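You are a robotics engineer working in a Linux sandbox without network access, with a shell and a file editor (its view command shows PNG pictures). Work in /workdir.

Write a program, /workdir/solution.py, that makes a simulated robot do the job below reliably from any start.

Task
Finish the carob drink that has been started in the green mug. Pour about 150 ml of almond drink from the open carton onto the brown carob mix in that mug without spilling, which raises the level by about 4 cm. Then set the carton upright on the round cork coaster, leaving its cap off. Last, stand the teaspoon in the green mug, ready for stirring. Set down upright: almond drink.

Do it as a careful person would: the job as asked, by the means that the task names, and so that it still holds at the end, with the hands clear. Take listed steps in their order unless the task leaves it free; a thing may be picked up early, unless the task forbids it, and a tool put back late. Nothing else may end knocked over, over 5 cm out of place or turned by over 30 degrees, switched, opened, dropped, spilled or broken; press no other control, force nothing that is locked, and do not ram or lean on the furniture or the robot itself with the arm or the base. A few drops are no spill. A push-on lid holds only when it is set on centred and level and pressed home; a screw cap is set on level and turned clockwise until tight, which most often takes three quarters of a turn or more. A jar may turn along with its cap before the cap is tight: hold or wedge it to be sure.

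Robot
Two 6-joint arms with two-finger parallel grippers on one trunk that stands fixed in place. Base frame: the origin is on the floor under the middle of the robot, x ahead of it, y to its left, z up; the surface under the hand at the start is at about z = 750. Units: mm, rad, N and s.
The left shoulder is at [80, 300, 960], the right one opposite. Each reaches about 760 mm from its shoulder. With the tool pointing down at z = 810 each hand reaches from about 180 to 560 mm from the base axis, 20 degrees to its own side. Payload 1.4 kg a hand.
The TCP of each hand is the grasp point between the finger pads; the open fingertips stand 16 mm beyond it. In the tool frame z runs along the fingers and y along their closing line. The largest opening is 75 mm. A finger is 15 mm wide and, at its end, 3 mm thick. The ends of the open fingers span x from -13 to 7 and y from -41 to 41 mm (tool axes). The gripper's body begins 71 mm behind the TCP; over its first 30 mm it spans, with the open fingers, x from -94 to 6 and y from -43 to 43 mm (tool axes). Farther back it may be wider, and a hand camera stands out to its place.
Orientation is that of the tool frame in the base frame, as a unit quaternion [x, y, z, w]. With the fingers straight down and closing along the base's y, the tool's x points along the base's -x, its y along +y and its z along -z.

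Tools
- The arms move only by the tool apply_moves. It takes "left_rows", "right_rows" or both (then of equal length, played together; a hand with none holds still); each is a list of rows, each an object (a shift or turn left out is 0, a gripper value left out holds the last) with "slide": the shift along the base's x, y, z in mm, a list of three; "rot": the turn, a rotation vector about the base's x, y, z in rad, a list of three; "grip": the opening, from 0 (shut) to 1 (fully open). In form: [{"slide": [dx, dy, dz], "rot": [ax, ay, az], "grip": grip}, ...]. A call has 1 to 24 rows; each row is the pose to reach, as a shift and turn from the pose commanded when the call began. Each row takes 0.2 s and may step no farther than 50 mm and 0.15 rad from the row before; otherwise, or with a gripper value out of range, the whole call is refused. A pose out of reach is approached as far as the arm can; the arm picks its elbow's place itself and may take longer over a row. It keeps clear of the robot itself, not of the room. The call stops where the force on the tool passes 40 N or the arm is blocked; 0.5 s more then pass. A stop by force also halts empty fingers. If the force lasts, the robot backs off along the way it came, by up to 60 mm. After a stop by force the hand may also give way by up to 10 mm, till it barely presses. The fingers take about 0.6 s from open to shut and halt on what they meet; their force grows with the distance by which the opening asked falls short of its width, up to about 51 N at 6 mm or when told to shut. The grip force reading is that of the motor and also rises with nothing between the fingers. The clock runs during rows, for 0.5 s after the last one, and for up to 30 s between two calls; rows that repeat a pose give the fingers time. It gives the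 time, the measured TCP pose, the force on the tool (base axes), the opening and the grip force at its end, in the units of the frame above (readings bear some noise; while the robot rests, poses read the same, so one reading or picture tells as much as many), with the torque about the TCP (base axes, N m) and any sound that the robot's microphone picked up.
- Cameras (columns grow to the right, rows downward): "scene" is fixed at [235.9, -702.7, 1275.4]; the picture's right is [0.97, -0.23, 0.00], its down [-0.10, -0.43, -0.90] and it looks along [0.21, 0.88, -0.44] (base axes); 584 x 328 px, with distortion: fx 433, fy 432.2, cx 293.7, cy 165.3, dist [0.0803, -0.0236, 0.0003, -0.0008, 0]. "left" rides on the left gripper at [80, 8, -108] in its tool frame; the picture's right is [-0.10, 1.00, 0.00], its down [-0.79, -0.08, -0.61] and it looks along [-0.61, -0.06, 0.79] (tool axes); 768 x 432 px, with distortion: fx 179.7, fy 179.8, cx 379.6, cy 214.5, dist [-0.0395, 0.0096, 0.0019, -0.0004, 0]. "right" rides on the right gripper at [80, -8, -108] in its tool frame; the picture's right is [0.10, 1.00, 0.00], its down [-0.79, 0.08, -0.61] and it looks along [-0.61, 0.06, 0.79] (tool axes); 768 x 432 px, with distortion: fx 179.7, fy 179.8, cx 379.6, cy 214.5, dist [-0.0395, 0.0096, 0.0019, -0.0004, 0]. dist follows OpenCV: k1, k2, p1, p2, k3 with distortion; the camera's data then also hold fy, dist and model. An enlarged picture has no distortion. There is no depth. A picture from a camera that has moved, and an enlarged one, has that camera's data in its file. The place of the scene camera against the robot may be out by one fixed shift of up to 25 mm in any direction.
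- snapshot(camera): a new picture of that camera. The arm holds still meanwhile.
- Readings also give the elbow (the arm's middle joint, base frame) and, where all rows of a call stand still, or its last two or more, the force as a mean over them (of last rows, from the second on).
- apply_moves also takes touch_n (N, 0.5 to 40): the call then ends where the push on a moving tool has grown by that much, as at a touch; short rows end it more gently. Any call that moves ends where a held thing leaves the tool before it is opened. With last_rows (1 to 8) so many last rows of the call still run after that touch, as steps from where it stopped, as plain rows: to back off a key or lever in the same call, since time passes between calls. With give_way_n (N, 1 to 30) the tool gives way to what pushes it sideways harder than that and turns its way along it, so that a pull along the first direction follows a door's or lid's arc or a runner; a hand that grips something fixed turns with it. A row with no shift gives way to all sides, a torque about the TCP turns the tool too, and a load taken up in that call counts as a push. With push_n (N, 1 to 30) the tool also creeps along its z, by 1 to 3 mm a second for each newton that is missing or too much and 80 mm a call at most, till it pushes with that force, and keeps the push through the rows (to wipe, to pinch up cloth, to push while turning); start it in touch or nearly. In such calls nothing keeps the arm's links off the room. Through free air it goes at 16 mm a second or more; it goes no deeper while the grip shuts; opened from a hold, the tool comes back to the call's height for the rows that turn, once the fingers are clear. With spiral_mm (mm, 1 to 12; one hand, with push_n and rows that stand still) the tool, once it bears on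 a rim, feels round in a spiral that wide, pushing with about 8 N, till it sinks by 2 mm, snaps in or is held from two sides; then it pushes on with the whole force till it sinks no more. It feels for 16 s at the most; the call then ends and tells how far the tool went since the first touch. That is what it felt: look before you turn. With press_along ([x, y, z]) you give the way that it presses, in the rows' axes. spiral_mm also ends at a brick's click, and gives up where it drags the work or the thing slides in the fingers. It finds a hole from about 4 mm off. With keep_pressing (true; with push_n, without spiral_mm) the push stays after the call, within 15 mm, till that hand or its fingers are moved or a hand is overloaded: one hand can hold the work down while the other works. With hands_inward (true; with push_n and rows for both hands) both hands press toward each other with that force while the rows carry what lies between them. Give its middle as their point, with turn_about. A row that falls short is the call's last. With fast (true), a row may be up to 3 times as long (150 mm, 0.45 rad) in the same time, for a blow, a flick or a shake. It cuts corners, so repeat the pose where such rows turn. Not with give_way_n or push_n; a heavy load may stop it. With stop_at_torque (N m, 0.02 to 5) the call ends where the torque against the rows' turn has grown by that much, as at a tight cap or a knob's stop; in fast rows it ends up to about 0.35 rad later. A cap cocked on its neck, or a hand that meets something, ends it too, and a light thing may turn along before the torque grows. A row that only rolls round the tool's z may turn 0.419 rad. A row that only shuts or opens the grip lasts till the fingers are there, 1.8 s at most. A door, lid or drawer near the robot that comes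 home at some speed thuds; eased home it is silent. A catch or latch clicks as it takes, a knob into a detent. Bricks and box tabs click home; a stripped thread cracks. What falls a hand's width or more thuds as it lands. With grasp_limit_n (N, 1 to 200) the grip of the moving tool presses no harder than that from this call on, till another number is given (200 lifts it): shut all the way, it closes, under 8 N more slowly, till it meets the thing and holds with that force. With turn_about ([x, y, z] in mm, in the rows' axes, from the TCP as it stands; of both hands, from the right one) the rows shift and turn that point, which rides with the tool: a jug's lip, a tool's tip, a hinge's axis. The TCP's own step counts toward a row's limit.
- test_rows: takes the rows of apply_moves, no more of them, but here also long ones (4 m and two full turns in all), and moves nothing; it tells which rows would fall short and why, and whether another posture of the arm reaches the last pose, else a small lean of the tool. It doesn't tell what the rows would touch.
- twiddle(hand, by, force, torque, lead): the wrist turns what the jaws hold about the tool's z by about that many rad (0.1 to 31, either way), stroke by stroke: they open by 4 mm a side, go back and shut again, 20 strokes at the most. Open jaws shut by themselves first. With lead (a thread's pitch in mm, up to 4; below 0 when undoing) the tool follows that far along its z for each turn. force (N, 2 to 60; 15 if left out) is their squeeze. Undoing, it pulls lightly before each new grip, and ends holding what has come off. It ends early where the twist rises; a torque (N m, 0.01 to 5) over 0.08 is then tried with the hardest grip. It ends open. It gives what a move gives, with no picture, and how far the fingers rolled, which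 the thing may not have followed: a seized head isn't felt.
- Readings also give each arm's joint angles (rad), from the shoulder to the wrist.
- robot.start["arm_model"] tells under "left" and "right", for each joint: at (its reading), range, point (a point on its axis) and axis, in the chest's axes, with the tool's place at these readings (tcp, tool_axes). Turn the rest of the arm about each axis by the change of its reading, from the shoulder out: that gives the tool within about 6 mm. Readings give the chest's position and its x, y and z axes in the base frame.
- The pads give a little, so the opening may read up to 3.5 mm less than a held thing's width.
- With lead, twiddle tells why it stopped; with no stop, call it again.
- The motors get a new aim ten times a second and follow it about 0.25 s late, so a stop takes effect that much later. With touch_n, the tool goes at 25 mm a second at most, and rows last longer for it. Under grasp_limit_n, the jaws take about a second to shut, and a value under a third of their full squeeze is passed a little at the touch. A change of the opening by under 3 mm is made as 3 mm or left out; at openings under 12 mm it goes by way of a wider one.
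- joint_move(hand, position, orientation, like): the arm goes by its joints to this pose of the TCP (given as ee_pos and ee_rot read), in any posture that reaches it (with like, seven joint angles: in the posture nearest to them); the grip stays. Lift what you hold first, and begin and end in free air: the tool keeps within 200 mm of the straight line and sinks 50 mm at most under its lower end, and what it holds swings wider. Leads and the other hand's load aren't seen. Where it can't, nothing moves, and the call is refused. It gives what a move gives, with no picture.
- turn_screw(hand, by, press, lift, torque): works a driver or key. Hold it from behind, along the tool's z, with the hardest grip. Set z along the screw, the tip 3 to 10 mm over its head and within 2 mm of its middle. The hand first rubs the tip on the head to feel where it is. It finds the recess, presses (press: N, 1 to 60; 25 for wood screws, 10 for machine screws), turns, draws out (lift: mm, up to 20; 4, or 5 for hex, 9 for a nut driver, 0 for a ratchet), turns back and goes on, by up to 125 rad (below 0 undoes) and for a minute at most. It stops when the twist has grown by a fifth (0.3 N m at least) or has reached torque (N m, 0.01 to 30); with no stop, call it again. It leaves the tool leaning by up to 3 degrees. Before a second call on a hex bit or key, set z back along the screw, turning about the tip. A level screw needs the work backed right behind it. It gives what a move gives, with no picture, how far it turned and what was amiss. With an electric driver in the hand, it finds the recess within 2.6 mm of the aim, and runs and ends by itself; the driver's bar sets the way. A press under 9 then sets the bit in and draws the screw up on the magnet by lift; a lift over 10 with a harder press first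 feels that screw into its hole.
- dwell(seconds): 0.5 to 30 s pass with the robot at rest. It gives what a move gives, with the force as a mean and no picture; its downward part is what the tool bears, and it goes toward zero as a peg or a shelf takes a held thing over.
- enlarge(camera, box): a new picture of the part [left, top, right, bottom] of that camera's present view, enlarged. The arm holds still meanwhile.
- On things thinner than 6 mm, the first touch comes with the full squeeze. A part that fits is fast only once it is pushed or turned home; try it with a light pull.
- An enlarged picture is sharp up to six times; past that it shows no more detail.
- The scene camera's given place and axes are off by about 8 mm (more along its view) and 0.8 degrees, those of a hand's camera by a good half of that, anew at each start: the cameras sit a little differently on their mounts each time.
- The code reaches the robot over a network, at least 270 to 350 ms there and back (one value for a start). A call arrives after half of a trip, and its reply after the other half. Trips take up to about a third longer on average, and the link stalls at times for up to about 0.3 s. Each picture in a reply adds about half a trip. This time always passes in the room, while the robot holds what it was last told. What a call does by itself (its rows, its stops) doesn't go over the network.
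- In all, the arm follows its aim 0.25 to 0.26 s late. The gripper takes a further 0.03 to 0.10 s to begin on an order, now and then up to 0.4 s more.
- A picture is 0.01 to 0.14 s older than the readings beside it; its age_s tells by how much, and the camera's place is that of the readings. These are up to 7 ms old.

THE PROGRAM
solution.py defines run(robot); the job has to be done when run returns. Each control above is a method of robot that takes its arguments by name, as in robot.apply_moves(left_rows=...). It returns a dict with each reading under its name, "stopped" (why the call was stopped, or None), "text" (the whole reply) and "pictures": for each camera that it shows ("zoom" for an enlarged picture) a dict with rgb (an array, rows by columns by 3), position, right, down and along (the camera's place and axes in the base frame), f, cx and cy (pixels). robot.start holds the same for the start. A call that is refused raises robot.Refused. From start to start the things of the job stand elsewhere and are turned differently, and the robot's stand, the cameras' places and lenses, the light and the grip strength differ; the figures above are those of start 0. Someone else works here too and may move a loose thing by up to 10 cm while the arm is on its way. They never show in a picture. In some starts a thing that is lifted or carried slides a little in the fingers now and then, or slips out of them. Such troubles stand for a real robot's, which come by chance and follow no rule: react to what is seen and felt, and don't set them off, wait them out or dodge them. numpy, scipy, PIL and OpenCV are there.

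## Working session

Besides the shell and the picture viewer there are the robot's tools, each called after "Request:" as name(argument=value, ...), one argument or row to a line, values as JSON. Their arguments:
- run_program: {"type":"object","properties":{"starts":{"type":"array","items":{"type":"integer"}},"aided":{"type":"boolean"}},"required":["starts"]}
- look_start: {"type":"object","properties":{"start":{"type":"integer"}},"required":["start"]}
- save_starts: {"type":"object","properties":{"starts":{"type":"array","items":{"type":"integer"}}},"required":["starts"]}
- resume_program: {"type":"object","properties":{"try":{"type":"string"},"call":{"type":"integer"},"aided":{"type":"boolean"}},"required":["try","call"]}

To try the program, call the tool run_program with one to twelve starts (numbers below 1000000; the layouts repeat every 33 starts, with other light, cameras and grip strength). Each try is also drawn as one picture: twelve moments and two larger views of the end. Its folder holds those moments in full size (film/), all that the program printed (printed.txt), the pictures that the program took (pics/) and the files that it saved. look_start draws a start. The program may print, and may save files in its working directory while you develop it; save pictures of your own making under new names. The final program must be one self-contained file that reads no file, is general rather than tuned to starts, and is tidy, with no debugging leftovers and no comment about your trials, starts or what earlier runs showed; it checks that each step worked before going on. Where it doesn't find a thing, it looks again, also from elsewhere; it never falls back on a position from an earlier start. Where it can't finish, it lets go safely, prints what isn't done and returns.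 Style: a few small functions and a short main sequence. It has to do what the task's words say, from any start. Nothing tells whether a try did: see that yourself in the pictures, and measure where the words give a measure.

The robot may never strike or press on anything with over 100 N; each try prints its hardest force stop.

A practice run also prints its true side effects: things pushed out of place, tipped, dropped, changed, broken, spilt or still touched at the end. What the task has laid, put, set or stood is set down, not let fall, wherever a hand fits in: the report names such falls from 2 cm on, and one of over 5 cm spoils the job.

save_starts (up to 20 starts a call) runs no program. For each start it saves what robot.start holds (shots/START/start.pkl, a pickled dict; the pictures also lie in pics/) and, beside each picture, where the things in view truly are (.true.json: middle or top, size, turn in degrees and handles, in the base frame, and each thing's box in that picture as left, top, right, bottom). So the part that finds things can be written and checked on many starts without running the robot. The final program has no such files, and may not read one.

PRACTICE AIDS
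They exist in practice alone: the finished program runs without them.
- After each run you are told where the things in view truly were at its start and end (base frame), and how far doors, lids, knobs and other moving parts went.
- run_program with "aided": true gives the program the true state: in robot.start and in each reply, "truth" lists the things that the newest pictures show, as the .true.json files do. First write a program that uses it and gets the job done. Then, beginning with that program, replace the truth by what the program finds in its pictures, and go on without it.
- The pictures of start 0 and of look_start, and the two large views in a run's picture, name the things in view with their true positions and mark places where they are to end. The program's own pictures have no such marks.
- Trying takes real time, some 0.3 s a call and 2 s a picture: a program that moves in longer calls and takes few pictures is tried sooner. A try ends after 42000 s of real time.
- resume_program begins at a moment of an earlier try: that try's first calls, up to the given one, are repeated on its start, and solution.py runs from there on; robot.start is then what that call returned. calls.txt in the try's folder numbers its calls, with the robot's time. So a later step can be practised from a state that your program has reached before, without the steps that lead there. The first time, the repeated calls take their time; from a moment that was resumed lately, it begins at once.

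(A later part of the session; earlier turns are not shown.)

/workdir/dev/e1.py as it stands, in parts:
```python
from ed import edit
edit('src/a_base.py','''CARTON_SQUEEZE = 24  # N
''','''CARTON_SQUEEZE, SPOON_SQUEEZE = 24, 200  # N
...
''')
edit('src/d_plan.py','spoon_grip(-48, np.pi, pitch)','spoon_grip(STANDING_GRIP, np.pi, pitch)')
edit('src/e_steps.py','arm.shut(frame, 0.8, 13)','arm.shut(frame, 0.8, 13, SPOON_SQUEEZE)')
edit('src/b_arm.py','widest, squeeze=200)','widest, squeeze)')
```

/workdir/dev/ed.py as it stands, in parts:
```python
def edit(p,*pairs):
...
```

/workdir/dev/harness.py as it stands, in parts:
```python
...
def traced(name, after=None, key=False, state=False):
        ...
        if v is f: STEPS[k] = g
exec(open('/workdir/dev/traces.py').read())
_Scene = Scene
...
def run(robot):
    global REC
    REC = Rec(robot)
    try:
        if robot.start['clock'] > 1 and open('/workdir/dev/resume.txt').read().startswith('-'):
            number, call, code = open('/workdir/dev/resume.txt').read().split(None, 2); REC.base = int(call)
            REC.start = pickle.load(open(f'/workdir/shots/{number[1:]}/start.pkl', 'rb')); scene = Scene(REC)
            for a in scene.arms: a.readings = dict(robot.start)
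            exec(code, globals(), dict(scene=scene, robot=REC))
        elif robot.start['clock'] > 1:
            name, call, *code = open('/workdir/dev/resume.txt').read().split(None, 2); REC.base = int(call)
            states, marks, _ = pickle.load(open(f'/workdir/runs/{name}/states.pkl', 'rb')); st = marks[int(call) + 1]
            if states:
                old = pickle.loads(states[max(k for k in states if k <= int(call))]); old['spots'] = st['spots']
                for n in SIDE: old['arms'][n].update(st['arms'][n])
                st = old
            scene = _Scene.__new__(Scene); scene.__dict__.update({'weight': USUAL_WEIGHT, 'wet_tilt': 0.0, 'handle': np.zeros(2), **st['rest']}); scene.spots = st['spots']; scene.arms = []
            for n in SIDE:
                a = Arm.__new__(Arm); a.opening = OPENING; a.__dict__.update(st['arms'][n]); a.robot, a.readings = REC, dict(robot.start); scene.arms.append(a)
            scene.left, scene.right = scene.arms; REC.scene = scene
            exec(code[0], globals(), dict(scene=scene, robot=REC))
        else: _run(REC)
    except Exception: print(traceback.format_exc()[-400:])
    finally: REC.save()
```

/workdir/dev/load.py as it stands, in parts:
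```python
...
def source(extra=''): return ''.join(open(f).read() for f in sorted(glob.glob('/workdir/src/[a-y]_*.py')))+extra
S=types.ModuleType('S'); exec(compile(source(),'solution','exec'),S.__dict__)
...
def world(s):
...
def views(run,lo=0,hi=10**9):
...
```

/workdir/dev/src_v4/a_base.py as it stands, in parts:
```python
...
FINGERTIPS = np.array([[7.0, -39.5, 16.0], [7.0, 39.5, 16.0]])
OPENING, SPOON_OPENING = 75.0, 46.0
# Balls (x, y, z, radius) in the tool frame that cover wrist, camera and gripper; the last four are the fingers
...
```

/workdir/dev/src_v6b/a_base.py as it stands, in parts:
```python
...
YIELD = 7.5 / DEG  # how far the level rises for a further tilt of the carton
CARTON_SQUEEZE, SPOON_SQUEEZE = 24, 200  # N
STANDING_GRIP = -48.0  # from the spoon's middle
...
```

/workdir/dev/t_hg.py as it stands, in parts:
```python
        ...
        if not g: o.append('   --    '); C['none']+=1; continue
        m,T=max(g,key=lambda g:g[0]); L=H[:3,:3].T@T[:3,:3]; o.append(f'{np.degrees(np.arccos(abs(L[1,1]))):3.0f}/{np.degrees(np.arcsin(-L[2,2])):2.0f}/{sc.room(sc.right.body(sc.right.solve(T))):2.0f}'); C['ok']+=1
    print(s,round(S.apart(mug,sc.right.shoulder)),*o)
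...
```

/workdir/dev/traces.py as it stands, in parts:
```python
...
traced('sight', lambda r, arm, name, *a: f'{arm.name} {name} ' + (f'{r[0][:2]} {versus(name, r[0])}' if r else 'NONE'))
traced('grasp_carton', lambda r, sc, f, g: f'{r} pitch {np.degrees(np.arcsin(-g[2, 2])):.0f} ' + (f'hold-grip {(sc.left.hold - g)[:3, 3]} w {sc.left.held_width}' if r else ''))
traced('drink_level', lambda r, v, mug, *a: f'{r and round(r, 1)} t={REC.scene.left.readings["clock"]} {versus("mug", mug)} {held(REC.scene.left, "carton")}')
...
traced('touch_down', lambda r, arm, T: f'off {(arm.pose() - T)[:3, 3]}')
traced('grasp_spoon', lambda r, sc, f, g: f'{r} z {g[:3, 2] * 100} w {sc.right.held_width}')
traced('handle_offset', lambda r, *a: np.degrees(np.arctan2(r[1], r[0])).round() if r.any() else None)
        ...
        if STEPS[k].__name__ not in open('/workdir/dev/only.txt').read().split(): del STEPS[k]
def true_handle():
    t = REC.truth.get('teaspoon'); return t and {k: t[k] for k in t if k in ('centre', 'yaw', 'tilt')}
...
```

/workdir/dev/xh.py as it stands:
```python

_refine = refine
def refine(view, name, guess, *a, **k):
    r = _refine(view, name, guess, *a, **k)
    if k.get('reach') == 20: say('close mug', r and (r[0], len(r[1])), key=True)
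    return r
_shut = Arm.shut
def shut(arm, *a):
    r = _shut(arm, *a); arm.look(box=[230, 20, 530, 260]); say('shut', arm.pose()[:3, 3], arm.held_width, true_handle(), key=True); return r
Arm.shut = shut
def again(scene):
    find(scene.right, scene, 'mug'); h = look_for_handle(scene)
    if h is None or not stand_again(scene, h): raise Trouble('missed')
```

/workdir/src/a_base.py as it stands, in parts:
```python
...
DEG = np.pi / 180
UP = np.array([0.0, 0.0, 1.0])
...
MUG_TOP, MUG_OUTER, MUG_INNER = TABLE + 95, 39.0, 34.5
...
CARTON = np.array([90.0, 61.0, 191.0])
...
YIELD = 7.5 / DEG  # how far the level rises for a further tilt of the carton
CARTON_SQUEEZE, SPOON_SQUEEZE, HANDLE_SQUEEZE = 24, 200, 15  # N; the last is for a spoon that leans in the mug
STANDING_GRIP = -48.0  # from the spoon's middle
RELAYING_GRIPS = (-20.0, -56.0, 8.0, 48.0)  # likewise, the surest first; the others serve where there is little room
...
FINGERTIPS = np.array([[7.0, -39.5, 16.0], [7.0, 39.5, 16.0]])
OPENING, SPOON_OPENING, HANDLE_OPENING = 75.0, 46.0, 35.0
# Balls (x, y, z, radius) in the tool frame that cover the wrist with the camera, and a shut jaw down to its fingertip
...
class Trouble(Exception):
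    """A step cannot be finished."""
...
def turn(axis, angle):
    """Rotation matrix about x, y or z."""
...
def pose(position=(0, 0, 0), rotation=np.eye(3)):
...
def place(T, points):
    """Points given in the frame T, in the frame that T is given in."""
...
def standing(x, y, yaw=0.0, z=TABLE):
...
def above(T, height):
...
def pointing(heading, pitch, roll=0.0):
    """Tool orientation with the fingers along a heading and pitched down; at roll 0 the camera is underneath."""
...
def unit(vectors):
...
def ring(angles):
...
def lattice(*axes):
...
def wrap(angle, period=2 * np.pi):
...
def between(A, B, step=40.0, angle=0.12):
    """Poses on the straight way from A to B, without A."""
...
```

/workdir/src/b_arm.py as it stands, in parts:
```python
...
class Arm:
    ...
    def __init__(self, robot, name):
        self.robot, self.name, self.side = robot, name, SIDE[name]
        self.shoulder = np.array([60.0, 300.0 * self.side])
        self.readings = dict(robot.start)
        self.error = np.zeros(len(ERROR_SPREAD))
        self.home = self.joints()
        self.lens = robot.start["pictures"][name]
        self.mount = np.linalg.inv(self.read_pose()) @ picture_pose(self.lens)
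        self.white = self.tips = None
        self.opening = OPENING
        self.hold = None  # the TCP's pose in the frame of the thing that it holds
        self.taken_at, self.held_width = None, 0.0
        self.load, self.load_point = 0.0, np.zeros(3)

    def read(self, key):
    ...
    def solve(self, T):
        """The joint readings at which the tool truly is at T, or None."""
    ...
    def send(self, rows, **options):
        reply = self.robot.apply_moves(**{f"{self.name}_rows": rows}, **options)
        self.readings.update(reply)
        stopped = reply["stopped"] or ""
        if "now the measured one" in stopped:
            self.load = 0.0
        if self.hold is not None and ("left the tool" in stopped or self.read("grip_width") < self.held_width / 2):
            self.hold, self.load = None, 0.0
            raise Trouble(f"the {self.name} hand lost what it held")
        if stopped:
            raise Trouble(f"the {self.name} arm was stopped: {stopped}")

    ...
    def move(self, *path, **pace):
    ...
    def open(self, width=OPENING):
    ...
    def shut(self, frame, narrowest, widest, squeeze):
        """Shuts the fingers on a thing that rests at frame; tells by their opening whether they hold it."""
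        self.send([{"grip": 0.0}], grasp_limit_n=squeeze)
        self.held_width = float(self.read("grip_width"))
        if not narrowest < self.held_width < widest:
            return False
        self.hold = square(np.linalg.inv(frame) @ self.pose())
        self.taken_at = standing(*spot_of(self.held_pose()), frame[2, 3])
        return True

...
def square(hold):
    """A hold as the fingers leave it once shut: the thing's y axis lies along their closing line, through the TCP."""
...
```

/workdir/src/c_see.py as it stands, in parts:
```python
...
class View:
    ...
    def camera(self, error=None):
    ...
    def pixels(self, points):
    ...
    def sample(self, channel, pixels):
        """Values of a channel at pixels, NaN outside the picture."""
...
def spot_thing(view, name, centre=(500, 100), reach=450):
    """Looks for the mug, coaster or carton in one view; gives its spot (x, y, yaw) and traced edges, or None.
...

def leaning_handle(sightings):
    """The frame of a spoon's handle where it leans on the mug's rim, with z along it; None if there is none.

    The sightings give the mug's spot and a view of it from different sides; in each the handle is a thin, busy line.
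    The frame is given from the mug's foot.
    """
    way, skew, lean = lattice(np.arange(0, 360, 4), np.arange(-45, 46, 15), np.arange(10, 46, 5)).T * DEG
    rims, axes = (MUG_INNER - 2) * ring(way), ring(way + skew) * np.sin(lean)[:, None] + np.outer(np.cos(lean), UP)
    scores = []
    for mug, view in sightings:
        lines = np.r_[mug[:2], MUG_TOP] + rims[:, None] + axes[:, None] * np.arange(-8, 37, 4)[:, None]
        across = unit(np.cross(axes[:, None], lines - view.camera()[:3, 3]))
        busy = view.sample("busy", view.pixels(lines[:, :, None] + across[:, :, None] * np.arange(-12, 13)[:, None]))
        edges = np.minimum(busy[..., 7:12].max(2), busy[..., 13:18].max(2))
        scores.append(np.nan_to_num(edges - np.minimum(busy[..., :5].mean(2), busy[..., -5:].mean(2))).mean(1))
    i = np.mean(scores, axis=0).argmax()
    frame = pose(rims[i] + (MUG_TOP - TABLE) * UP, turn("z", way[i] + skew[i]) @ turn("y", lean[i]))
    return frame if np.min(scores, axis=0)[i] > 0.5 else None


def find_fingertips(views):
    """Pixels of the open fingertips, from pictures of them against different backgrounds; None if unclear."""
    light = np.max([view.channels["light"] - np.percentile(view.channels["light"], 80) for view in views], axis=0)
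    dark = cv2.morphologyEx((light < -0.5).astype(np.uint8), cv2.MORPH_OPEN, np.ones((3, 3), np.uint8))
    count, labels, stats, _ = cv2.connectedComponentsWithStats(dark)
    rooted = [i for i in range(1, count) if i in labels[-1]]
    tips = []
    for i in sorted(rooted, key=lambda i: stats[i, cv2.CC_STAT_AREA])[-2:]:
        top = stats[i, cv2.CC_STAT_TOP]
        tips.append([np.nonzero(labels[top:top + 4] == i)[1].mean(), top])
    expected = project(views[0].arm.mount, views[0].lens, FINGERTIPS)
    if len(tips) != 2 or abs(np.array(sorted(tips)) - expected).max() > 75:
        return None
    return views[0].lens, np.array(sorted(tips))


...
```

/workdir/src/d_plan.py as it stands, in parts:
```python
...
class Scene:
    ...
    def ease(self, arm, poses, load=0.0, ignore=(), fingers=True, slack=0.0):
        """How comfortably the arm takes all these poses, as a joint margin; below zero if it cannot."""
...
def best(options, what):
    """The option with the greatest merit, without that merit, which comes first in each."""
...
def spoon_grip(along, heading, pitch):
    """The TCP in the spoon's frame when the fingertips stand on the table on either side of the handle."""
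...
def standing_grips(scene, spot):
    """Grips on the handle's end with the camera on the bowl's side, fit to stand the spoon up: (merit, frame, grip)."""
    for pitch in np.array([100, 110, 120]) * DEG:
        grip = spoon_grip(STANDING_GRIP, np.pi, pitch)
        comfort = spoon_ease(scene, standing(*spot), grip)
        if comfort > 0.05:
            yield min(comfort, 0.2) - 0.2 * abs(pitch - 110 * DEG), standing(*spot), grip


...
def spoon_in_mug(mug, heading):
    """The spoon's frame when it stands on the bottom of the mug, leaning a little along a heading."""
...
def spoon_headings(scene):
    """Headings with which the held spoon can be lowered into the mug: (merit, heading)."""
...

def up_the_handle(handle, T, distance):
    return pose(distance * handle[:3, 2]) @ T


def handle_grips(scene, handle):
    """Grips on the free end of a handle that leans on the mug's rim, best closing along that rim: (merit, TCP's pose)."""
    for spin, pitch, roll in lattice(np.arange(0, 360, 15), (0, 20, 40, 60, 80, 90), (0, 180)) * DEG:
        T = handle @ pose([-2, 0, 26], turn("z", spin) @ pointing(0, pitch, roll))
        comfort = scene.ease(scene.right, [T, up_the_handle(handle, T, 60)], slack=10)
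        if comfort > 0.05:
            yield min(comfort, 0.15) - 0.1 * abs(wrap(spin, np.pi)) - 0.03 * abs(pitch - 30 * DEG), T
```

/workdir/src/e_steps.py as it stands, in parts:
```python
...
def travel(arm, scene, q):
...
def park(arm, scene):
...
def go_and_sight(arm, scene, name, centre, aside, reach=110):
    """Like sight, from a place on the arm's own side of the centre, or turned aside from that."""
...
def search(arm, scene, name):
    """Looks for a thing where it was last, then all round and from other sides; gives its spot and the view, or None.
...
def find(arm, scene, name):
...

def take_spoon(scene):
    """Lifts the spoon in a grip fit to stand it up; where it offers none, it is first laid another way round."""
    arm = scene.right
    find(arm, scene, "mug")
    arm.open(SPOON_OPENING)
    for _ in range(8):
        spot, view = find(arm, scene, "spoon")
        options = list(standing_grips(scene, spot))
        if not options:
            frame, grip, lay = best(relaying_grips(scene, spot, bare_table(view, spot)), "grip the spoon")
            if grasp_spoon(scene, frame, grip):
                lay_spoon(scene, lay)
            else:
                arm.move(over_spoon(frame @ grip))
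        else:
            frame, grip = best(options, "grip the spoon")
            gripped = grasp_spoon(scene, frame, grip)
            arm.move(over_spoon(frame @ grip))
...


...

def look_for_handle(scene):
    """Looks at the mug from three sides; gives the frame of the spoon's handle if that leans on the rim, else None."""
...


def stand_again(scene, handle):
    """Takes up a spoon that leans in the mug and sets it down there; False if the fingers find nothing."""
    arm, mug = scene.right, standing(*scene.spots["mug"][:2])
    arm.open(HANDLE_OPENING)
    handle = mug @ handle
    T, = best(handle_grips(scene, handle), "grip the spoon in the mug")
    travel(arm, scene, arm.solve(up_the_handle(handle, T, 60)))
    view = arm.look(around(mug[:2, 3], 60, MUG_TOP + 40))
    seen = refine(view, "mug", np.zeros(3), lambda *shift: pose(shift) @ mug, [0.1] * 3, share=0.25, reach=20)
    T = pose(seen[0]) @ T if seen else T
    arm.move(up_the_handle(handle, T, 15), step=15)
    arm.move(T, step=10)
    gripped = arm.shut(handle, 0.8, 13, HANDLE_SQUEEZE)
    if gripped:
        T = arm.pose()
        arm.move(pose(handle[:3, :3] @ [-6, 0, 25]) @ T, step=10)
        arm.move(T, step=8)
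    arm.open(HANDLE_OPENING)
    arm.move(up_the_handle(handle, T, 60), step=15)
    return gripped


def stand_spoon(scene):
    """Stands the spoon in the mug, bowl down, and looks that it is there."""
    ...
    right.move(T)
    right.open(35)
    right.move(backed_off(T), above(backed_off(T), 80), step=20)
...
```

View /workdir/dev/m.png

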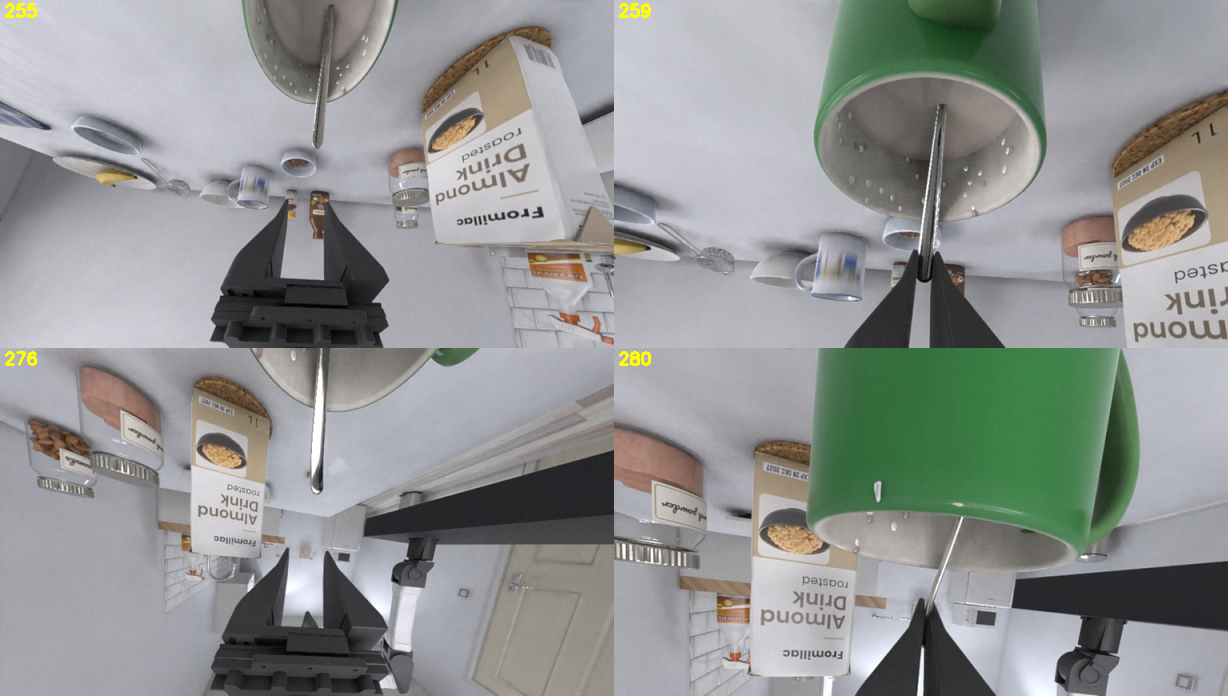

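```bash
cd /workdir/dev; python3 - <<'E'
from ed import edit
edit('src/a_base.py','CARTON_SQUEEZE, SPOON_SQUEEZE, HANDLE_SQUEEZE = 24, 200, 15  # N; the last is for a spoon that leans in the mug','CARTON_SQUEEZE, SPOON_SQUEEZE = 24, 200  # N')
edit('src/b_arm.py',
'self.taken_at, self.held_width = None, 0.0','self.taken_at, self.narrowest = None, 0.0',
'self.read("grip_width") < self.held_width / 2)','self.read("grip_width") < self.narrowest / 2)',
'''        self.held_width = float(self.read("grip_width"))
        if not narrowest < self.held_width < widest:
            return False
        self.hold = square(np.linalg.inv(frame) @ self.pose())
''','''        if not narrowest < self.read("grip_width") < widest:
            return False
        self.hold, self.narrowest = square(np.linalg.inv(frame) @ self.pose()), narrowest
''')
edit('src/d_plan.py',
('def up_the_handle(',None),
'''def handle_grips(scene, handle):
    """Grips on the free end of a handle that leans on the mug's rim, best closing along that rim.

    Gives merit, the TCP's pose, and its pose clear of the handle's end.
    """
    for spin, pitch, roll in lattice(np.arange(0, 360, 15), (0, 20, 40, 60, 80, 90), (0, 180)) * DEG:
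        T, clear = (handle @ pose([-2, 0, up], turn("z", spin) @ pointing(0, pitch, roll)) for up in (22, 80))
        comfort = scene.ease(scene.right, [T, clear, above(T, 100)], slack=12)
        if comfort > 0.05:
            yield min(comfort, 0.15) - 0.1 * abs(wrap(spin, np.pi)) - 0.03 * abs(pitch - 20 * DEG), T, clear


''')
edit('src/e_steps.py',
('def stand_again(','def stand_spoon('),
'''def stand_again(scene, handle):
    """Takes a spoon that has fallen into the mug out again and stands it there; False if the fingers find nothing."""
    arm, handle = scene.right, standing(*scene.spots["mug"][:2]) @ handle
    arm.open(HANDLE_OPENING)
    T, clear = best(handle_grips(scene, handle), "grip the spoon in the mug")
    travel(arm, scene, arm.solve(clear))
    arm.move(between(T, clear, 15)[0], step=15)
    arm.move(T, step=10)
    gripped = arm.shut(handle, 0.8, 13, SPOON_SQUEEZE)
    if gripped:
        inward = pose(4 * unit(handle[:3, 2] * [1, 1, 0]))
        T = arm.pose()
        arm.move(above(T, 20), inward @ above(T, 100), step=20)
        arm.move(inward @ above(T, 15), step=20)
        arm.move(T)
    arm.open(HANDLE_OPENING)
    arm.move(clear, step=15)
    return gripped


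''','right.open(35)','right.open(HANDLE_OPENING)')
E
sed -i 's/sc.left.held_width/sc.left.read("grip_width")/; s/sc.right.held_width/sc.right.read("grip_width")/g' traces.py; sed -i 's/arm.held_width/arm.read("grip_width")/' xh.py; sed -i "s/a.opening = OPENING; /a.opening = OPENING; a.narrowest = 0.8; /" harness.py
sed -i 's/m,T=max/m,T,_=max/; s/abs(L\[1,1\])/min(1,abs(L[1,1]))/' t_hg.py; OMP_NUM_THREADS=1 python3 t_hg.py | tail -18; cat ../src/[a-y]_*.py harness.py xh.py > ../solution.py
```

```text
0 510   0/20/ 7   0/-0/ 9   0/-0/ 9  15/-0/ 7   0/40/10   0/40/10   0/40/10  15/20/ 5
2 621  15/-0/ 7   0/-0/ 9  15/-0/ 7  15/20/ 2   0/40/10   0/40/10   0/40/10  45/20/ 3
4 465   0/-0/ 9  15/20/ 5  30/20/ 3  15/-0/ 7   0/40/10   0/40/10   0/40/10  15/-0/ 7
6 547   0/-0/ 9   0/-0/ 9   0/-0/ 9  30/-0/ 5   0/40/10   0/40/10   0/40/10  15/-0/ 7
8 547   0/-0/ 9   0/-0/ 9   0/-0/ 9  15/40/ 8   0/40/10   0/40/10   0/40/10  15/-0/ 7
10 482   0/-0/ 9   0/-0/ 9   0/-0/ 9  15/40/ 8   0/40/10   0/40/10   0/40/10   0/20/ 7
12 542   0/-0/ 9   0/-0/ 9   0/-0/ 9  30/40/ 6   0/40/10   0/40/10   0/40/10  15/-0/ 7
14 597   0/-0/ 9  15/-0/ 3  15/-0/ 7  30/20/ 7   0/40/10   0/40/10   0/40/10  30/-0/ 5
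16 474   0/-0/ 9   0/-0/ 9   0/20/ 7  15/20/ 5   0/40/10   0/40/10   0/40/10  15/-0/ 7
18 490   0/-0/ 9   0/-0/ 9   0/-0/ 9  15/-0/ 7   0/40/10   0/40/10   0/40/10  15/-0/ 7
20 564   0/-0/ 9  15/-0/ 7   0/-0/ 9  15/-0/ 7   0/40/10   0/40/10   0/40/10  30/20/ 8
22 443   0/-0/ 9   0/-0/ 9   0/-0/ 9  15/-0/ 7   0/40/10   0/40/10   0/40/10  15/-0/ 7
24 586   0/-0/ 9    --        --      30/20/ 0   0/40/10   0/40/10   0/40/10  15/-0/ 7
26 517   0/20/ 7   0/-0/ 9   0/-0/ 9  30/40/ 6   0/40/10   0/40/10   0/40/10  15/-0/ 7
28 544   0/-0/ 9   0/-0/ 9   0/-0/ 5  15/40/ 2   0/40/10   0/40/10   0/40/10  15/-0/ 7
30 508   0/-0/ 9   0/-0/ 9   0/-0/ 9  15/-0/ 7   0/40/10   0/40/10   0/40/10  15/20/ 5
32 446   0/-0/ 9   0/-0/ 9   0/-0/ 9   0/60/ 8   0/40/10   0/40/10   0/60/ 8   0/-0/ 9
Counter({'ok': 134, 'none': 2}) 15.714447259902954
```

Request:
resume_program(
  try="051_start389",
  call=219,
  aided=true,
)

```text
start 389: the program ran to its end; ended at 482 s after 51 calls; force stops 0; side effects: teaspoon was dropped, not set down; picture: runs/055_start389/film.png
truly, at the start (base frame, mm): almond drink carton middle [396.0, 131.0, 851.0], turned 69.0 degrees; mug middle [450.0, 18.0, 797.0], turned 175.0 degrees; coaster middle [544.0, 218.0, 753.0], turned -164.0 degrees; teaspoon middle [370.0, -293.0, 757.0], turned 7.0 degrees; lid middle [400.0, 320.0, 755.0], turned -90.0 degrees; kitchen scale tare button middle [522.0, 441.0, 769.0], slid to -0.0 (shut 0.0, open 2.0); lid middle [685.0, 238.0, 849.0], turned -75.0 degrees; carob jar middle [685.0, 238.0, 801.0], turned -75.0 degrees; kitchen scale middle [605.0, 500.0, 759.0], turned -87.0 degrees; small dish middle [685.0, -382.0, 763.0], turned -90.0 degrees; napkin middle [611.0, -576.0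, 752.0], its own corners [[539.0, -491.0, 751.0], [536.0, -503.0, 752.0], [544.0, -500.0, 753.0], [546.0, -499.0, 755.0]], 27% lying open; painted mug middle [800.0, -135.0, 801.0], turned -90.0 degrees
truly, at the end (base frame, mm): almond drink carton middle [545.0, 218.0, 857.0], turned -8.0 degrees; mug middle [450.0, 18.0, 797.0], turned 175.0 degrees; coaster middle [544.0, 218.0, 753.0], turned -165.0 degrees; teaspoon middle [485.0, 15.0, 820.0], turned 171.0 degrees; lid middle [400.0, 320.0, 755.0], turned -90.0 degrees; kitchen scale tare button middle [522.0, 441.0, 769.0], slid to -0.0 (shut 0.0, open 2.0)
truly, parts that move: kitchen scale tare button slides from 0 (shut) to 2 (open) mm: -0 at the start, -0 to -0 on the way, -0 at the end; syrup bottle flip lid turns from 0 (shut) to 150 (open) degrees: -0 at the start, -0 to -0 on the way, -0 at the end
[252] look_for_handle rim [502.  18. 845.] dir -14 lean 30 middle [489.  21. 821.] {'centre': [483.0, 24.0, 818.0], 'yaw': 180.0, 'tilt': 61}
[258] shut [512.  16. 866.] 7.8 {'centre': [483.0, 22.0, 817.0], 'yaw': 168.0, 'tilt': 61}
[263] stand_again True w 34.7 {'centre': [485.0, 15.0, 820.0], 'yaw': 171.0, 'tilt': 86} mug [468.  16.   3.]
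[269] look_for_handle rim [504.   9. 845.] dir 0 lean 40 middle [486.   9. 824.] {'centre': [485.0, 15.0, 820.0], 'yaw': 171.0, 'tilt': 86}
```

```bash
cd /workdir/dev; python3 - <<'E'
import pickle,numpy as np
log=pickle.load(open('../runs/055_start389/log.pkl','rb'))
for i,(n,kw,r) in enumerate(log,219):
    if not (254<i<266): continue
    t=[(x['centre'],x['yaw'],x['tilt']) for x in r.get('truth') or [] if x['name'] in ('teaspoon',)]
    print(i,n,r.get('clock'),r.get('right_ee_pos'),r.get('right_force'),r.get('right_grip_width'),t,(r.get('stopped') or '')[:60],[l for l in r['text'].split('\n') if 'hear' in l or 'sound' in l])
E
```

```text
255 apply_moves 454.4 [509.5, 24.5, 890.1] [2.7, 1.7, 0.5] 35.5 [([483.0, 24.0, 818.0], 180.0, 61)]  []
256 apply_moves 455.9 [502.0, 26.2, 878.6] [-0.1, -0.3, 2.6] 35.5 [([483.0, 24.0, 818.0], 180.0, 61)]  []
257 apply_moves 457.3 [502.0, 26.0, 878.0] [0.4, 0.1, 1.5] 7.8 [([483.0, 22.0, 817.0], 168.0, 61)]  []
258 enlarge None None None None [([483.0, 22.0, 817.0], 168.0, 61)]  []
259 apply_moves 460.3 [502.8, 20.5, 958.8] [1.6, 2.0, -3.1] 7.4 [([480.0, 19.0, 897.0], 171.0, 60)]  []
260 apply_moves 462.1 [505.5, 26.7, 912.3] [0.8, 2.0, 1.5] 1.6 [([491.0, 18.0, 847.0], 170.0, 88)]  []
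261 apply_moves 463.4 [502.7, 25.8, 883.4] [-0.8, -0.6, 3.0] 1.6 [([487.0, 15.0, 820.0], 172.0, 87)]  []
262 apply_moves 464.6 [502.0, 25.4, 879.3] [-1.3, -1.7, 1.6] 34.7 [([485.0, 15.0, 820.0], 171.0, 86)]  []
263 apply_moves 466.6 [528.6, 17.4, 913.6] [-1.3, 0.3, -2.1] 34.7 [([485.0, 15.0, 820.0], 171.0, 86)]  []
264 apply_moves 470.8 [448.1, -11.3, 1023.8] [2.9, 2.9, 1.7] 34.7 [([485.0, 15.0, 820.0], 171.0, 86)]  []
265 enlarge None None None None [([485.0, 15.0, 820.0], 171.0, 86)]  []
```

```bash
cd /workdir; cat > solution.py <<'E'
def run(robot):
    s = robot.start
    print(s['clock'], s['stopped'], s['right_grip_width'], s['right_gripper_force'], s['right_ee_pos'])
    print(s['text'][:300])
    r = robot.dwell(seconds=0.5)
    print(r['right_grip_width'], [(t['centre'], t['tilt']) for t in r.get('truth') or [] if t['name'] == 'teaspoon'])
E
```

```text
(no output)
```

Request:
resume_program(
  try="051_start389",
  call=215,
  aided=true,
)

```text
start 389: the program ran to its end; ended at 367 s after 1 calls; force stops 0; side effects: teaspoon is still touched; picture: runs/056_start389/film.png
truly, at the start (base frame, mm): almond drink carton middle [396.0, 131.0, 851.0], turned 69.0 degrees; mug middle [450.0, 18.0, 797.0], turned 175.0 degrees; coaster middle [544.0, 218.0, 753.0], turned -164.0 degrees; teaspoon middle [370.0, -293.0, 757.0], turned 7.0 degrees; lid middle [400.0, 320.0, 755.0], turned -90.0 degrees; kitchen scale tare button middle [522.0, 441.0, 769.0], slid to -0.0 (shut 0.0, open 2.0); lid middle [685.0, 238.0, 849.0], turned -75.0 degrees; carob jar middle [685.0, 238.0, 801.0], turned -75.0 degrees; kitchen scale middle [605.0, 500.0, 759.0], turned -87.0 degrees; small dish middle [685.0, -382.0, 763.0], turned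 -90.0 degrees; napkin middle [611.0, -576.0, 752.0], its own corners [[539.0, -491.0, 751.0], [536.0, -503.0, 752.0], [544.0, -500.0, 753.0], [546.0, -499.0, 755.0]], 27% lying open; painted mug middle [800.0, -135.0, 801.0], turned -90.0 degrees
truly, at the end (base frame, mm): almond drink carton middle [545.0, 218.0, 857.0], turned -8.0 degrees; mug middle [450.0, 18.0, 797.0], turned 175.0 degrees; coaster middle [544.0, 218.0, 753.0], turned -165.0 degrees; teaspoon middle [464.0, 26.0, 993.0], turned -168.0 degrees; lid middle [400.0, 320.0, 755.0], turned -90.0 degrees; lid middle [685.0, 238.0, 849.0], turned -75.0 degrees; small dish middle [725.0, 3.0, 763.0], turned -90.0 degrees; carob jar middle [685.0, 238.0, 801.0], turned -75.0 degrees; kitchen scale tare button middle [522.0, 441.0, 769.0], slid to -0.0 (shut 0.0, open 2.0); painted mug middle [800.0, -135.0, 801.0], turned -90.0 degrees
truly, parts that move: kitchen scale tare button slides from 0 (shut) to 2 (open) mm: -0 at the start, -0 to -0 on the way, -0 at the end; syrup bottle flip lid turns from 0 (shut) to 150 (open) degrees: -0 at the start, -0 to -0 on the way, -0 at the end
365.9 None 0.8 52.6 [459.2, 25.2, 1047.0]
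clock: 365.9
left_ee_pos: [361.6, 122.6, 1030.4]
left_ee_rot: [0.348, 0.814, -0.188, 0.424]
left_force: [3.2, -1.0, 1.2]
left_wrist_torque: [0.04, 0.04, 0.07]
left_grip_width: 74.9
left_gripper_force: 0.1
left_joint angles: [0.4, -0.332, 0.0, 2.157, 0.393, 1.229, -0.237]
left_elbow: [-1.0, 326.1, 12
0.8 [([464.0, 26.0, 993.0], 98)]
```

Request:
resume_program(
  try="051_start390",
  call=235,
  aided=true,
)

```text
start 390: the program ran to its end; ended at 429 s after 1 calls; force stops 0; side effects: teaspoon is still touched; picture: runs/057_start390/film.png
truly, at the start (base frame, mm): almond drink carton middle [476.0, 183.0, 851.0], turned -10.0 degrees; mug middle [503.0, 33.0, 797.0], turned 102.0 degrees; coaster middle [609.0, 192.0, 753.0], turned 27.0 degrees; teaspoon middle [526.0, -219.0, 757.0], turned 7.0 degrees; lid middle [400.0, 370.0, 755.0], turned -90.0 degrees; kitchen scale tare button middle [522.0, 491.0, 769.0], slid to -0.0 (shut 0.0, open 2.0); lid middle [724.0, 325.0, 849.0], turned -75.0 degrees; napkin middle [611.0, -526.0, 752.0], its own corners [[539.0, -441.0, 751.0], [536.0, -453.0, 752.0], [544.0, -450.0, 753.0], [546.0, -449.0, 755.0]], 27% lying open; carob jar middle [724.0, 325.0, 801.0], turned -75.0 degrees; kitchen scale middle [605.0, 550.0, 759.0], turned -87.0 degrees; small dish middle [724.0, -295.0, 763.0], turned -90.0 degrees; small dish middle [764.0, 90.0, 763.0], turned -90.0 degrees
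truly, at the end (base frame, mm): almond drink carton middle [604.0, 186.0, 857.0], turned -11.0 degrees; mug middle [503.0, 33.0, 797.0], turned 102.0 degrees; coaster middle [609.0, 192.0, 753.0], turned 27.0 degrees; teaspoon middle [512.0, 30.0, 844.0], turned -170.0 degrees; small dish middle [764.0, 90.0, 763.0], turned -90.0 degrees; painted mug middle [839.0, -48.0, 801.0], turned -90.0 degrees; lid middle [400.0, 370.0, 755.0], turned -90.0 degrees; lid middle [724.0, 325.0, 849.0], turned -75.0 degrees; carob jar middle [724.0, 325.0, 801.0], turned -75.0 degrees; small dish middle [724.0, -295.0, 763.0], turned -90.0 degrees
truly, parts that move: kitchen scale tare button slides from 0 (shut) to 2 (open) mm: -0 at the start, -0 to -0 on the way, -0 at the end; syrup bottle flip lid turns from 0 (shut) to 150 (open) degrees: -0 at the start, -0 to -0 on the way, -0 at the end
427.4 None 0.9 55.1 [500.6, 33.5, 907.7]
clock: 427.4
left_ee_pos: [409.8, 131.2, 1028.4]
left_ee_rot: [0.389, 0.795, -0.218, 0.411]
left_force: [2.6, -0.4, 1.2]
left_wrist_torque: [0.0, 0.07, 0.06]
left_grip_width: 75.0
left_gripper_force: 0.0
left_joint angles: [0.265, -0.12, 0.0, 1.988, 0.429, 1.028, -0.396]
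left_elbow: [49.1, 303.3, 12
0.9 [([512.0, 30.0, 844.0], 97)]
```

```bash
cd /workdir/dev; python3 - <<'E'
from ed import edit
edit('src/a_base.py','OPENING, SPOON_OPENING, HANDLE_OPENING = 75.0, 46.0, 35.0','OPENING, SPOON_OPENING = 75.0, 46.0',
'STANDING_GRIP = -48.0','STANDING_GRIP = -41.0')
edit('src/b_arm.py',
'self.taken_at, self.narrowest = None, 0.0','self.taken_at = None',
'''        if self.hold is not None and ("left the tool" in stopped or self.read("grip_width") < self.narrowest / 2):
''','''        # The opening only tells of the carton: a spoon that has rolled flat in the fingers reads as next to nothing
        emptied = self.name == "left" and self.read("grip_width") < CARTON[1] / 2
        if self.hold is not None and (emptied or "left the tool" in stopped):
''',
'self.hold, self.narrowest = square(np.linalg.inv(frame) @ self.pose()), narrowest','self.hold = square(np.linalg.inv(frame) @ self.pose())')
edit('src/c_see.py',
('def leaning_handle(','def find_fingertips('),
'''def handle_on_rim(sightings):
    """Whether a spoon's handle leans on the mug's rim: a thin, busy line at the same place in all sightings of the mug."""
    way, skew, lean = lattice(np.arange(0, 360, 4), np.arange(-45, 46, 15), np.arange(10, 46, 5)).T * DEG
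    axes = (ring(way + skew) * np.sin(lean)[:, None] + np.outer(np.cos(lean), UP))[:, None]
    scores = []
    for mug, view in sightings:
        lines = np.r_[mug[:2], MUG_TOP] + (MUG_INNER - 2) * ring(way)[:, None] + axes * np.arange(-8, 37, 4)[:, None]
        across = unit(np.cross(axes, lines - view.camera()[:3, 3]))
        busy = view.sample("busy", view.pixels(lines[:, :, None] + across[:, :, None] * np.arange(-12, 13)[:, None]))
        edges = np.minimum(busy[..., 7:12].max(2), busy[..., 13:18].max(2))
        scores.append(np.nan_to_num(edges - np.minimum(busy[..., :5].mean(2), busy[..., -5:].mean(2))).mean(1))
    return len(scores) > 1 and np.min(scores, axis=0).max() > 0.5


''')
edit('src/d_plan.py',('def handle_grips(',None),'','0.2 * abs(pitch - 110 * DEG), standing(*spot), grip','0.2 * (pitch - 100 * DEG), standing(*spot), grip')
edit('src/e_steps.py',
('def look_for_handle(','def stand_spoon('),
'''def spoon_is_in_mug(scene):
    """Looks at the mug from three sides for the spoon's handle."""
    sightings = [go_and_sight(scene.right, scene, "mug", scene.spots["mug"], aside, 45) for aside in (0.7, -0.7, 0)]
    return handle_on_rim([found for found in sightings if found])


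''',
'''    """Lifts the spoon in a grip fit to stand it up; where it offers none, it is first laid another way round."""
''','''    """Lifts the spoon in a grip fit to stand it up; False if it is not seen on the table.

    Where it offers no such grip, it is first laid another way round.
    """
''',
'''        spot, view = find(arm, scene, "spoon")
''','''        spot, view = search(arm, scene, "spoon") or (None, None)
        if spot is None:
            return False
''',
'''            if gripped:
                return
''','''            if gripped:
                return True
''',
'''    take_spoon(scene)
    aimed =''','''    if not take_spoon(scene):
        if not spoon_is_in_mug(scene):
            raise Trouble("the spoon was not found")
        print("The spoon is in the mug already; it may have fallen in.")
        return park(right, scene)
    aimed =''',
'right.open(HANDLE_OPENING)','right.open(35)')
edit('dev/traces.py',('def true_handle(',None),"traced('spoon_is_in_mug', lambda r, sc: r, key=True)\n")
E
tail -5 ../src/d_plan.py | cat -A | cut -c1-80 | tail -4; cat > t_h3.py <<'E'
from load import *
import inspect,re
src=source(); f=src[src.index('def handle_on_rim'):src.index('def find_fingertips')].replace('len(scores) > 1 and np.min(scores, axis=0).max() > 0.5','round(float(np.min(scores, axis=0).max()),2)'); exec(f,S.__dict__)
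def sg(V,ids):
    return [(S.spot_thing(V[i],'mug',V[i].p.spots['mug'],150)[0],V[i]) for i in ids]
for run,sets in (('054_start389',[(248,250,252),(269,271,273),(286,288,290)]),('055_start389',[(265,267,269)])):
    V,P=views(run,245,300)
    for ids in sets: s=sg(V,ids); print(run,'spoon in mug',S.handle_on_rim(s),[S.handle_on_rim(s[:i]+s[i+1:]) for i in range(3)])
V,P=views('050_start380',355,372); s=[(r[0],v) for v in V.values() if (r:=S.spot_thing(v,'mug',v.p.spots['mug'],150))]
print('empty',len(s),S.handle_on_rim(s[:3]),[S.handle_on_rim([s[i],s[i+1]]) for i in range(len(s)-1)])
# rim clearance and reach of the standing grips
tips=S.lattice([-8,7],[-19,19],[16,0,-20])
for along in (-48,-41):
    for p in (100,110,120):
        g=S.spoon_grip(along,np.pi,p*S.DEG); T=S.spoon_in_mug(np.zeros(3),0)@g; ok=[]
        for n in range(33):
            sc=world(n); sc.spots['carton']=sc.spots['coaster'].copy(); sc.right.hold=g; sc.right.opening=46; o=list(S.spoon_headings(sc)); ok.append(max(o)[0] if o else -1)
        print(along,p,'pitch in mug',round(np.degrees(np.arcsin(-T[2,2]))),'lowest finger over rim',round(S.place(T,tips)[:,2].min()-S.MUG_TOP),'worst merits',np.round(sorted(ok)[:4],2))
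E
OMP_NUM_THREADS=1 python3 t_h3.py
```

```text
        if comfort > 0.03:$
            yield comfort - 0.03 * abs(change), heading$
$
$
054_start389 spoon in mug 0.8 [0.89, 0.82, 0.8]
054_start389 spoon in mug 0.85 [0.94, 0.85, 0.85]
Traceback (most recent call last):
  File "/workdir/dev/t_h3.py", line 8, in <module>
    for ids in sets: s=sg(V,ids); print(run,'spoon in mug',S.handle_on_rim(s),[S.handle_on_rim(s[:i]+s[i+1:]) for i in range(3)])
                       ~~^^^^^^^
  File "/workdir/dev/t_h3.py", line 5, in sg
    return [(S.spot_thing(V[i],'mug',V[i].p.spots['mug'],150)[0],V[i]) for i in ids]
             ~~~~~~~~~~~~~~~~~~~~~~~~~~~~~~~~~~~~~~~~~~~~~~~~^^^
TypeError: 'NoneType' object is not subscriptable
```

```bash
cd /workdir; ls; ls src dev | head -120; wc -l src/*.py; cat dev/t_h3.py
```

```text
__pycache__
dev
pics
runs
shots
solution.py
src
start0
dev:
D.pkl
R.pkl
SP.pkl
__pycache__
after.py
calls.py
clear.py
cmd.py
cmd2.py
dev_rot.py
e1.py
e2.py
e3.py
ed.py
errfit.py
exp_head.py
feas.py
fp.py
fric.py
harness.py
kin.py
lay.py
load.py
m.png
m0.png
m1.png
m117.png
m2.png
m205.png
mk.sh
mkpour.py
mont.py
ov.py
pd.py
pics.py
pours.py
replay.py
resume.txt
rows.py
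rp.py
show.py
spoons.py
src_v1
src_v2
src_v3
src_v4
src_v5
src_v6
src_v6b
src_v7
stiff.py
stiff2.py
streams.pkl
summ.py
survey.py
t.py
t2.py
t3.py
t_c.py
t_c2.py
t_c3.py
t_c4.py
t_c5.py
t_cal.py
t_cam.py
t_det.py
t_g.py
t_gain.py
t_h2.py
t_h3.py
t_hg.py
t_lev.py
t_m.py
t_m2.py
t_m3.py
t_n3.py
t_near.py
t_near2.py
t_plan.py
t_s1.py
t_s2.py
t_s3.py
t_s4.py
t_s5.py
t_s6.py
t_sh.py
t_slid.py
t_sp.pkl
t_sp.py
t_sp2.py
t_spoon.py
t_spoon2.py
t_spoon3.py
t_str.py
t_str2.py
t_x.py
tr.py
traces.py
truecam.py
x1.py
x2.py
x3.py
x4.py
x5.py
x6.py
x7.py
xh.py
xlib.py
xs.py

src:
a_base.py
b_arm.py
c_see.py
d_plan.py
e_steps.py
f_main.py
  205 src/a_base.py
  188 src/b_arm.py
  406 src/c_see.py
  272 src/d_plan.py
  491 src/e_steps.py
   65 src/f_main.py
 1627 total
from load import *
import inspect,re
src=source(); f=src[src.index('def handle_on_rim'):src.index('def find_fingertips')].replace('len(scores) > 1 and np.min(scores, axis=0).max() > 0.5','round(float(np.min(scores, axis=0).max()),2)'); exec(f,S.__dict__)
def sg(V,ids):
    return [(S.spot_thing(V[i],'mug',V[i].p.spots['mug'],150)[0],V[i]) for i in ids]
for run,sets in (('054_start389',[(248,250,252),(269,271,273),(286,288,290)]),('055_start389',[(265,267,269)])):
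    V,P=views(run,245,300)
    for ids in sets: s=sg(V,ids); print(run,'spoon in mug',S.handle_on_rim(s),[S.handle_on_rim(s[:i]+s[i+1:]) for i in range(3)])
V,P=views('050_start380',355,372); s=[(r[0],v) for v in V.values() if (r:=S.spot_thing(v,'mug',v.p.spots['mug'],150))]
print('empty',len(s),S.handle_on_rim(s[:3]),[S.handle_on_rim([s[i],s[i+1]]) for i in range(len(s)-1)])
# rim clearance and reach of the standing grips
tips=S.lattice([-8,7],[-19,19],[16,0,-20])
for along in (-48,-41):
    for p in (100,110,120):
        g=S.spoon_grip(along,np.pi,p*S.DEG); T=S.spoon_in_mug(np.zeros(3),0)@g; ok=[]
        for n in range(33):
            sc=world(n); sc.spots['carton']=sc.spots['coaster'].copy(); sc.right.hold=g; sc.right.opening=46; o=list(S.spoon_headings(sc)); ok.append(max(o)[0] if o else -1)
        print(along,p,'pitch in mug',round(np.degrees(np.arcsin(-T[2,2]))),'lowest finger over rim',round(S.place(T,tips)[:,2].min()-S.MUG_TOP),'worst merits',np.round(sorted(ok)[:4],2))
```

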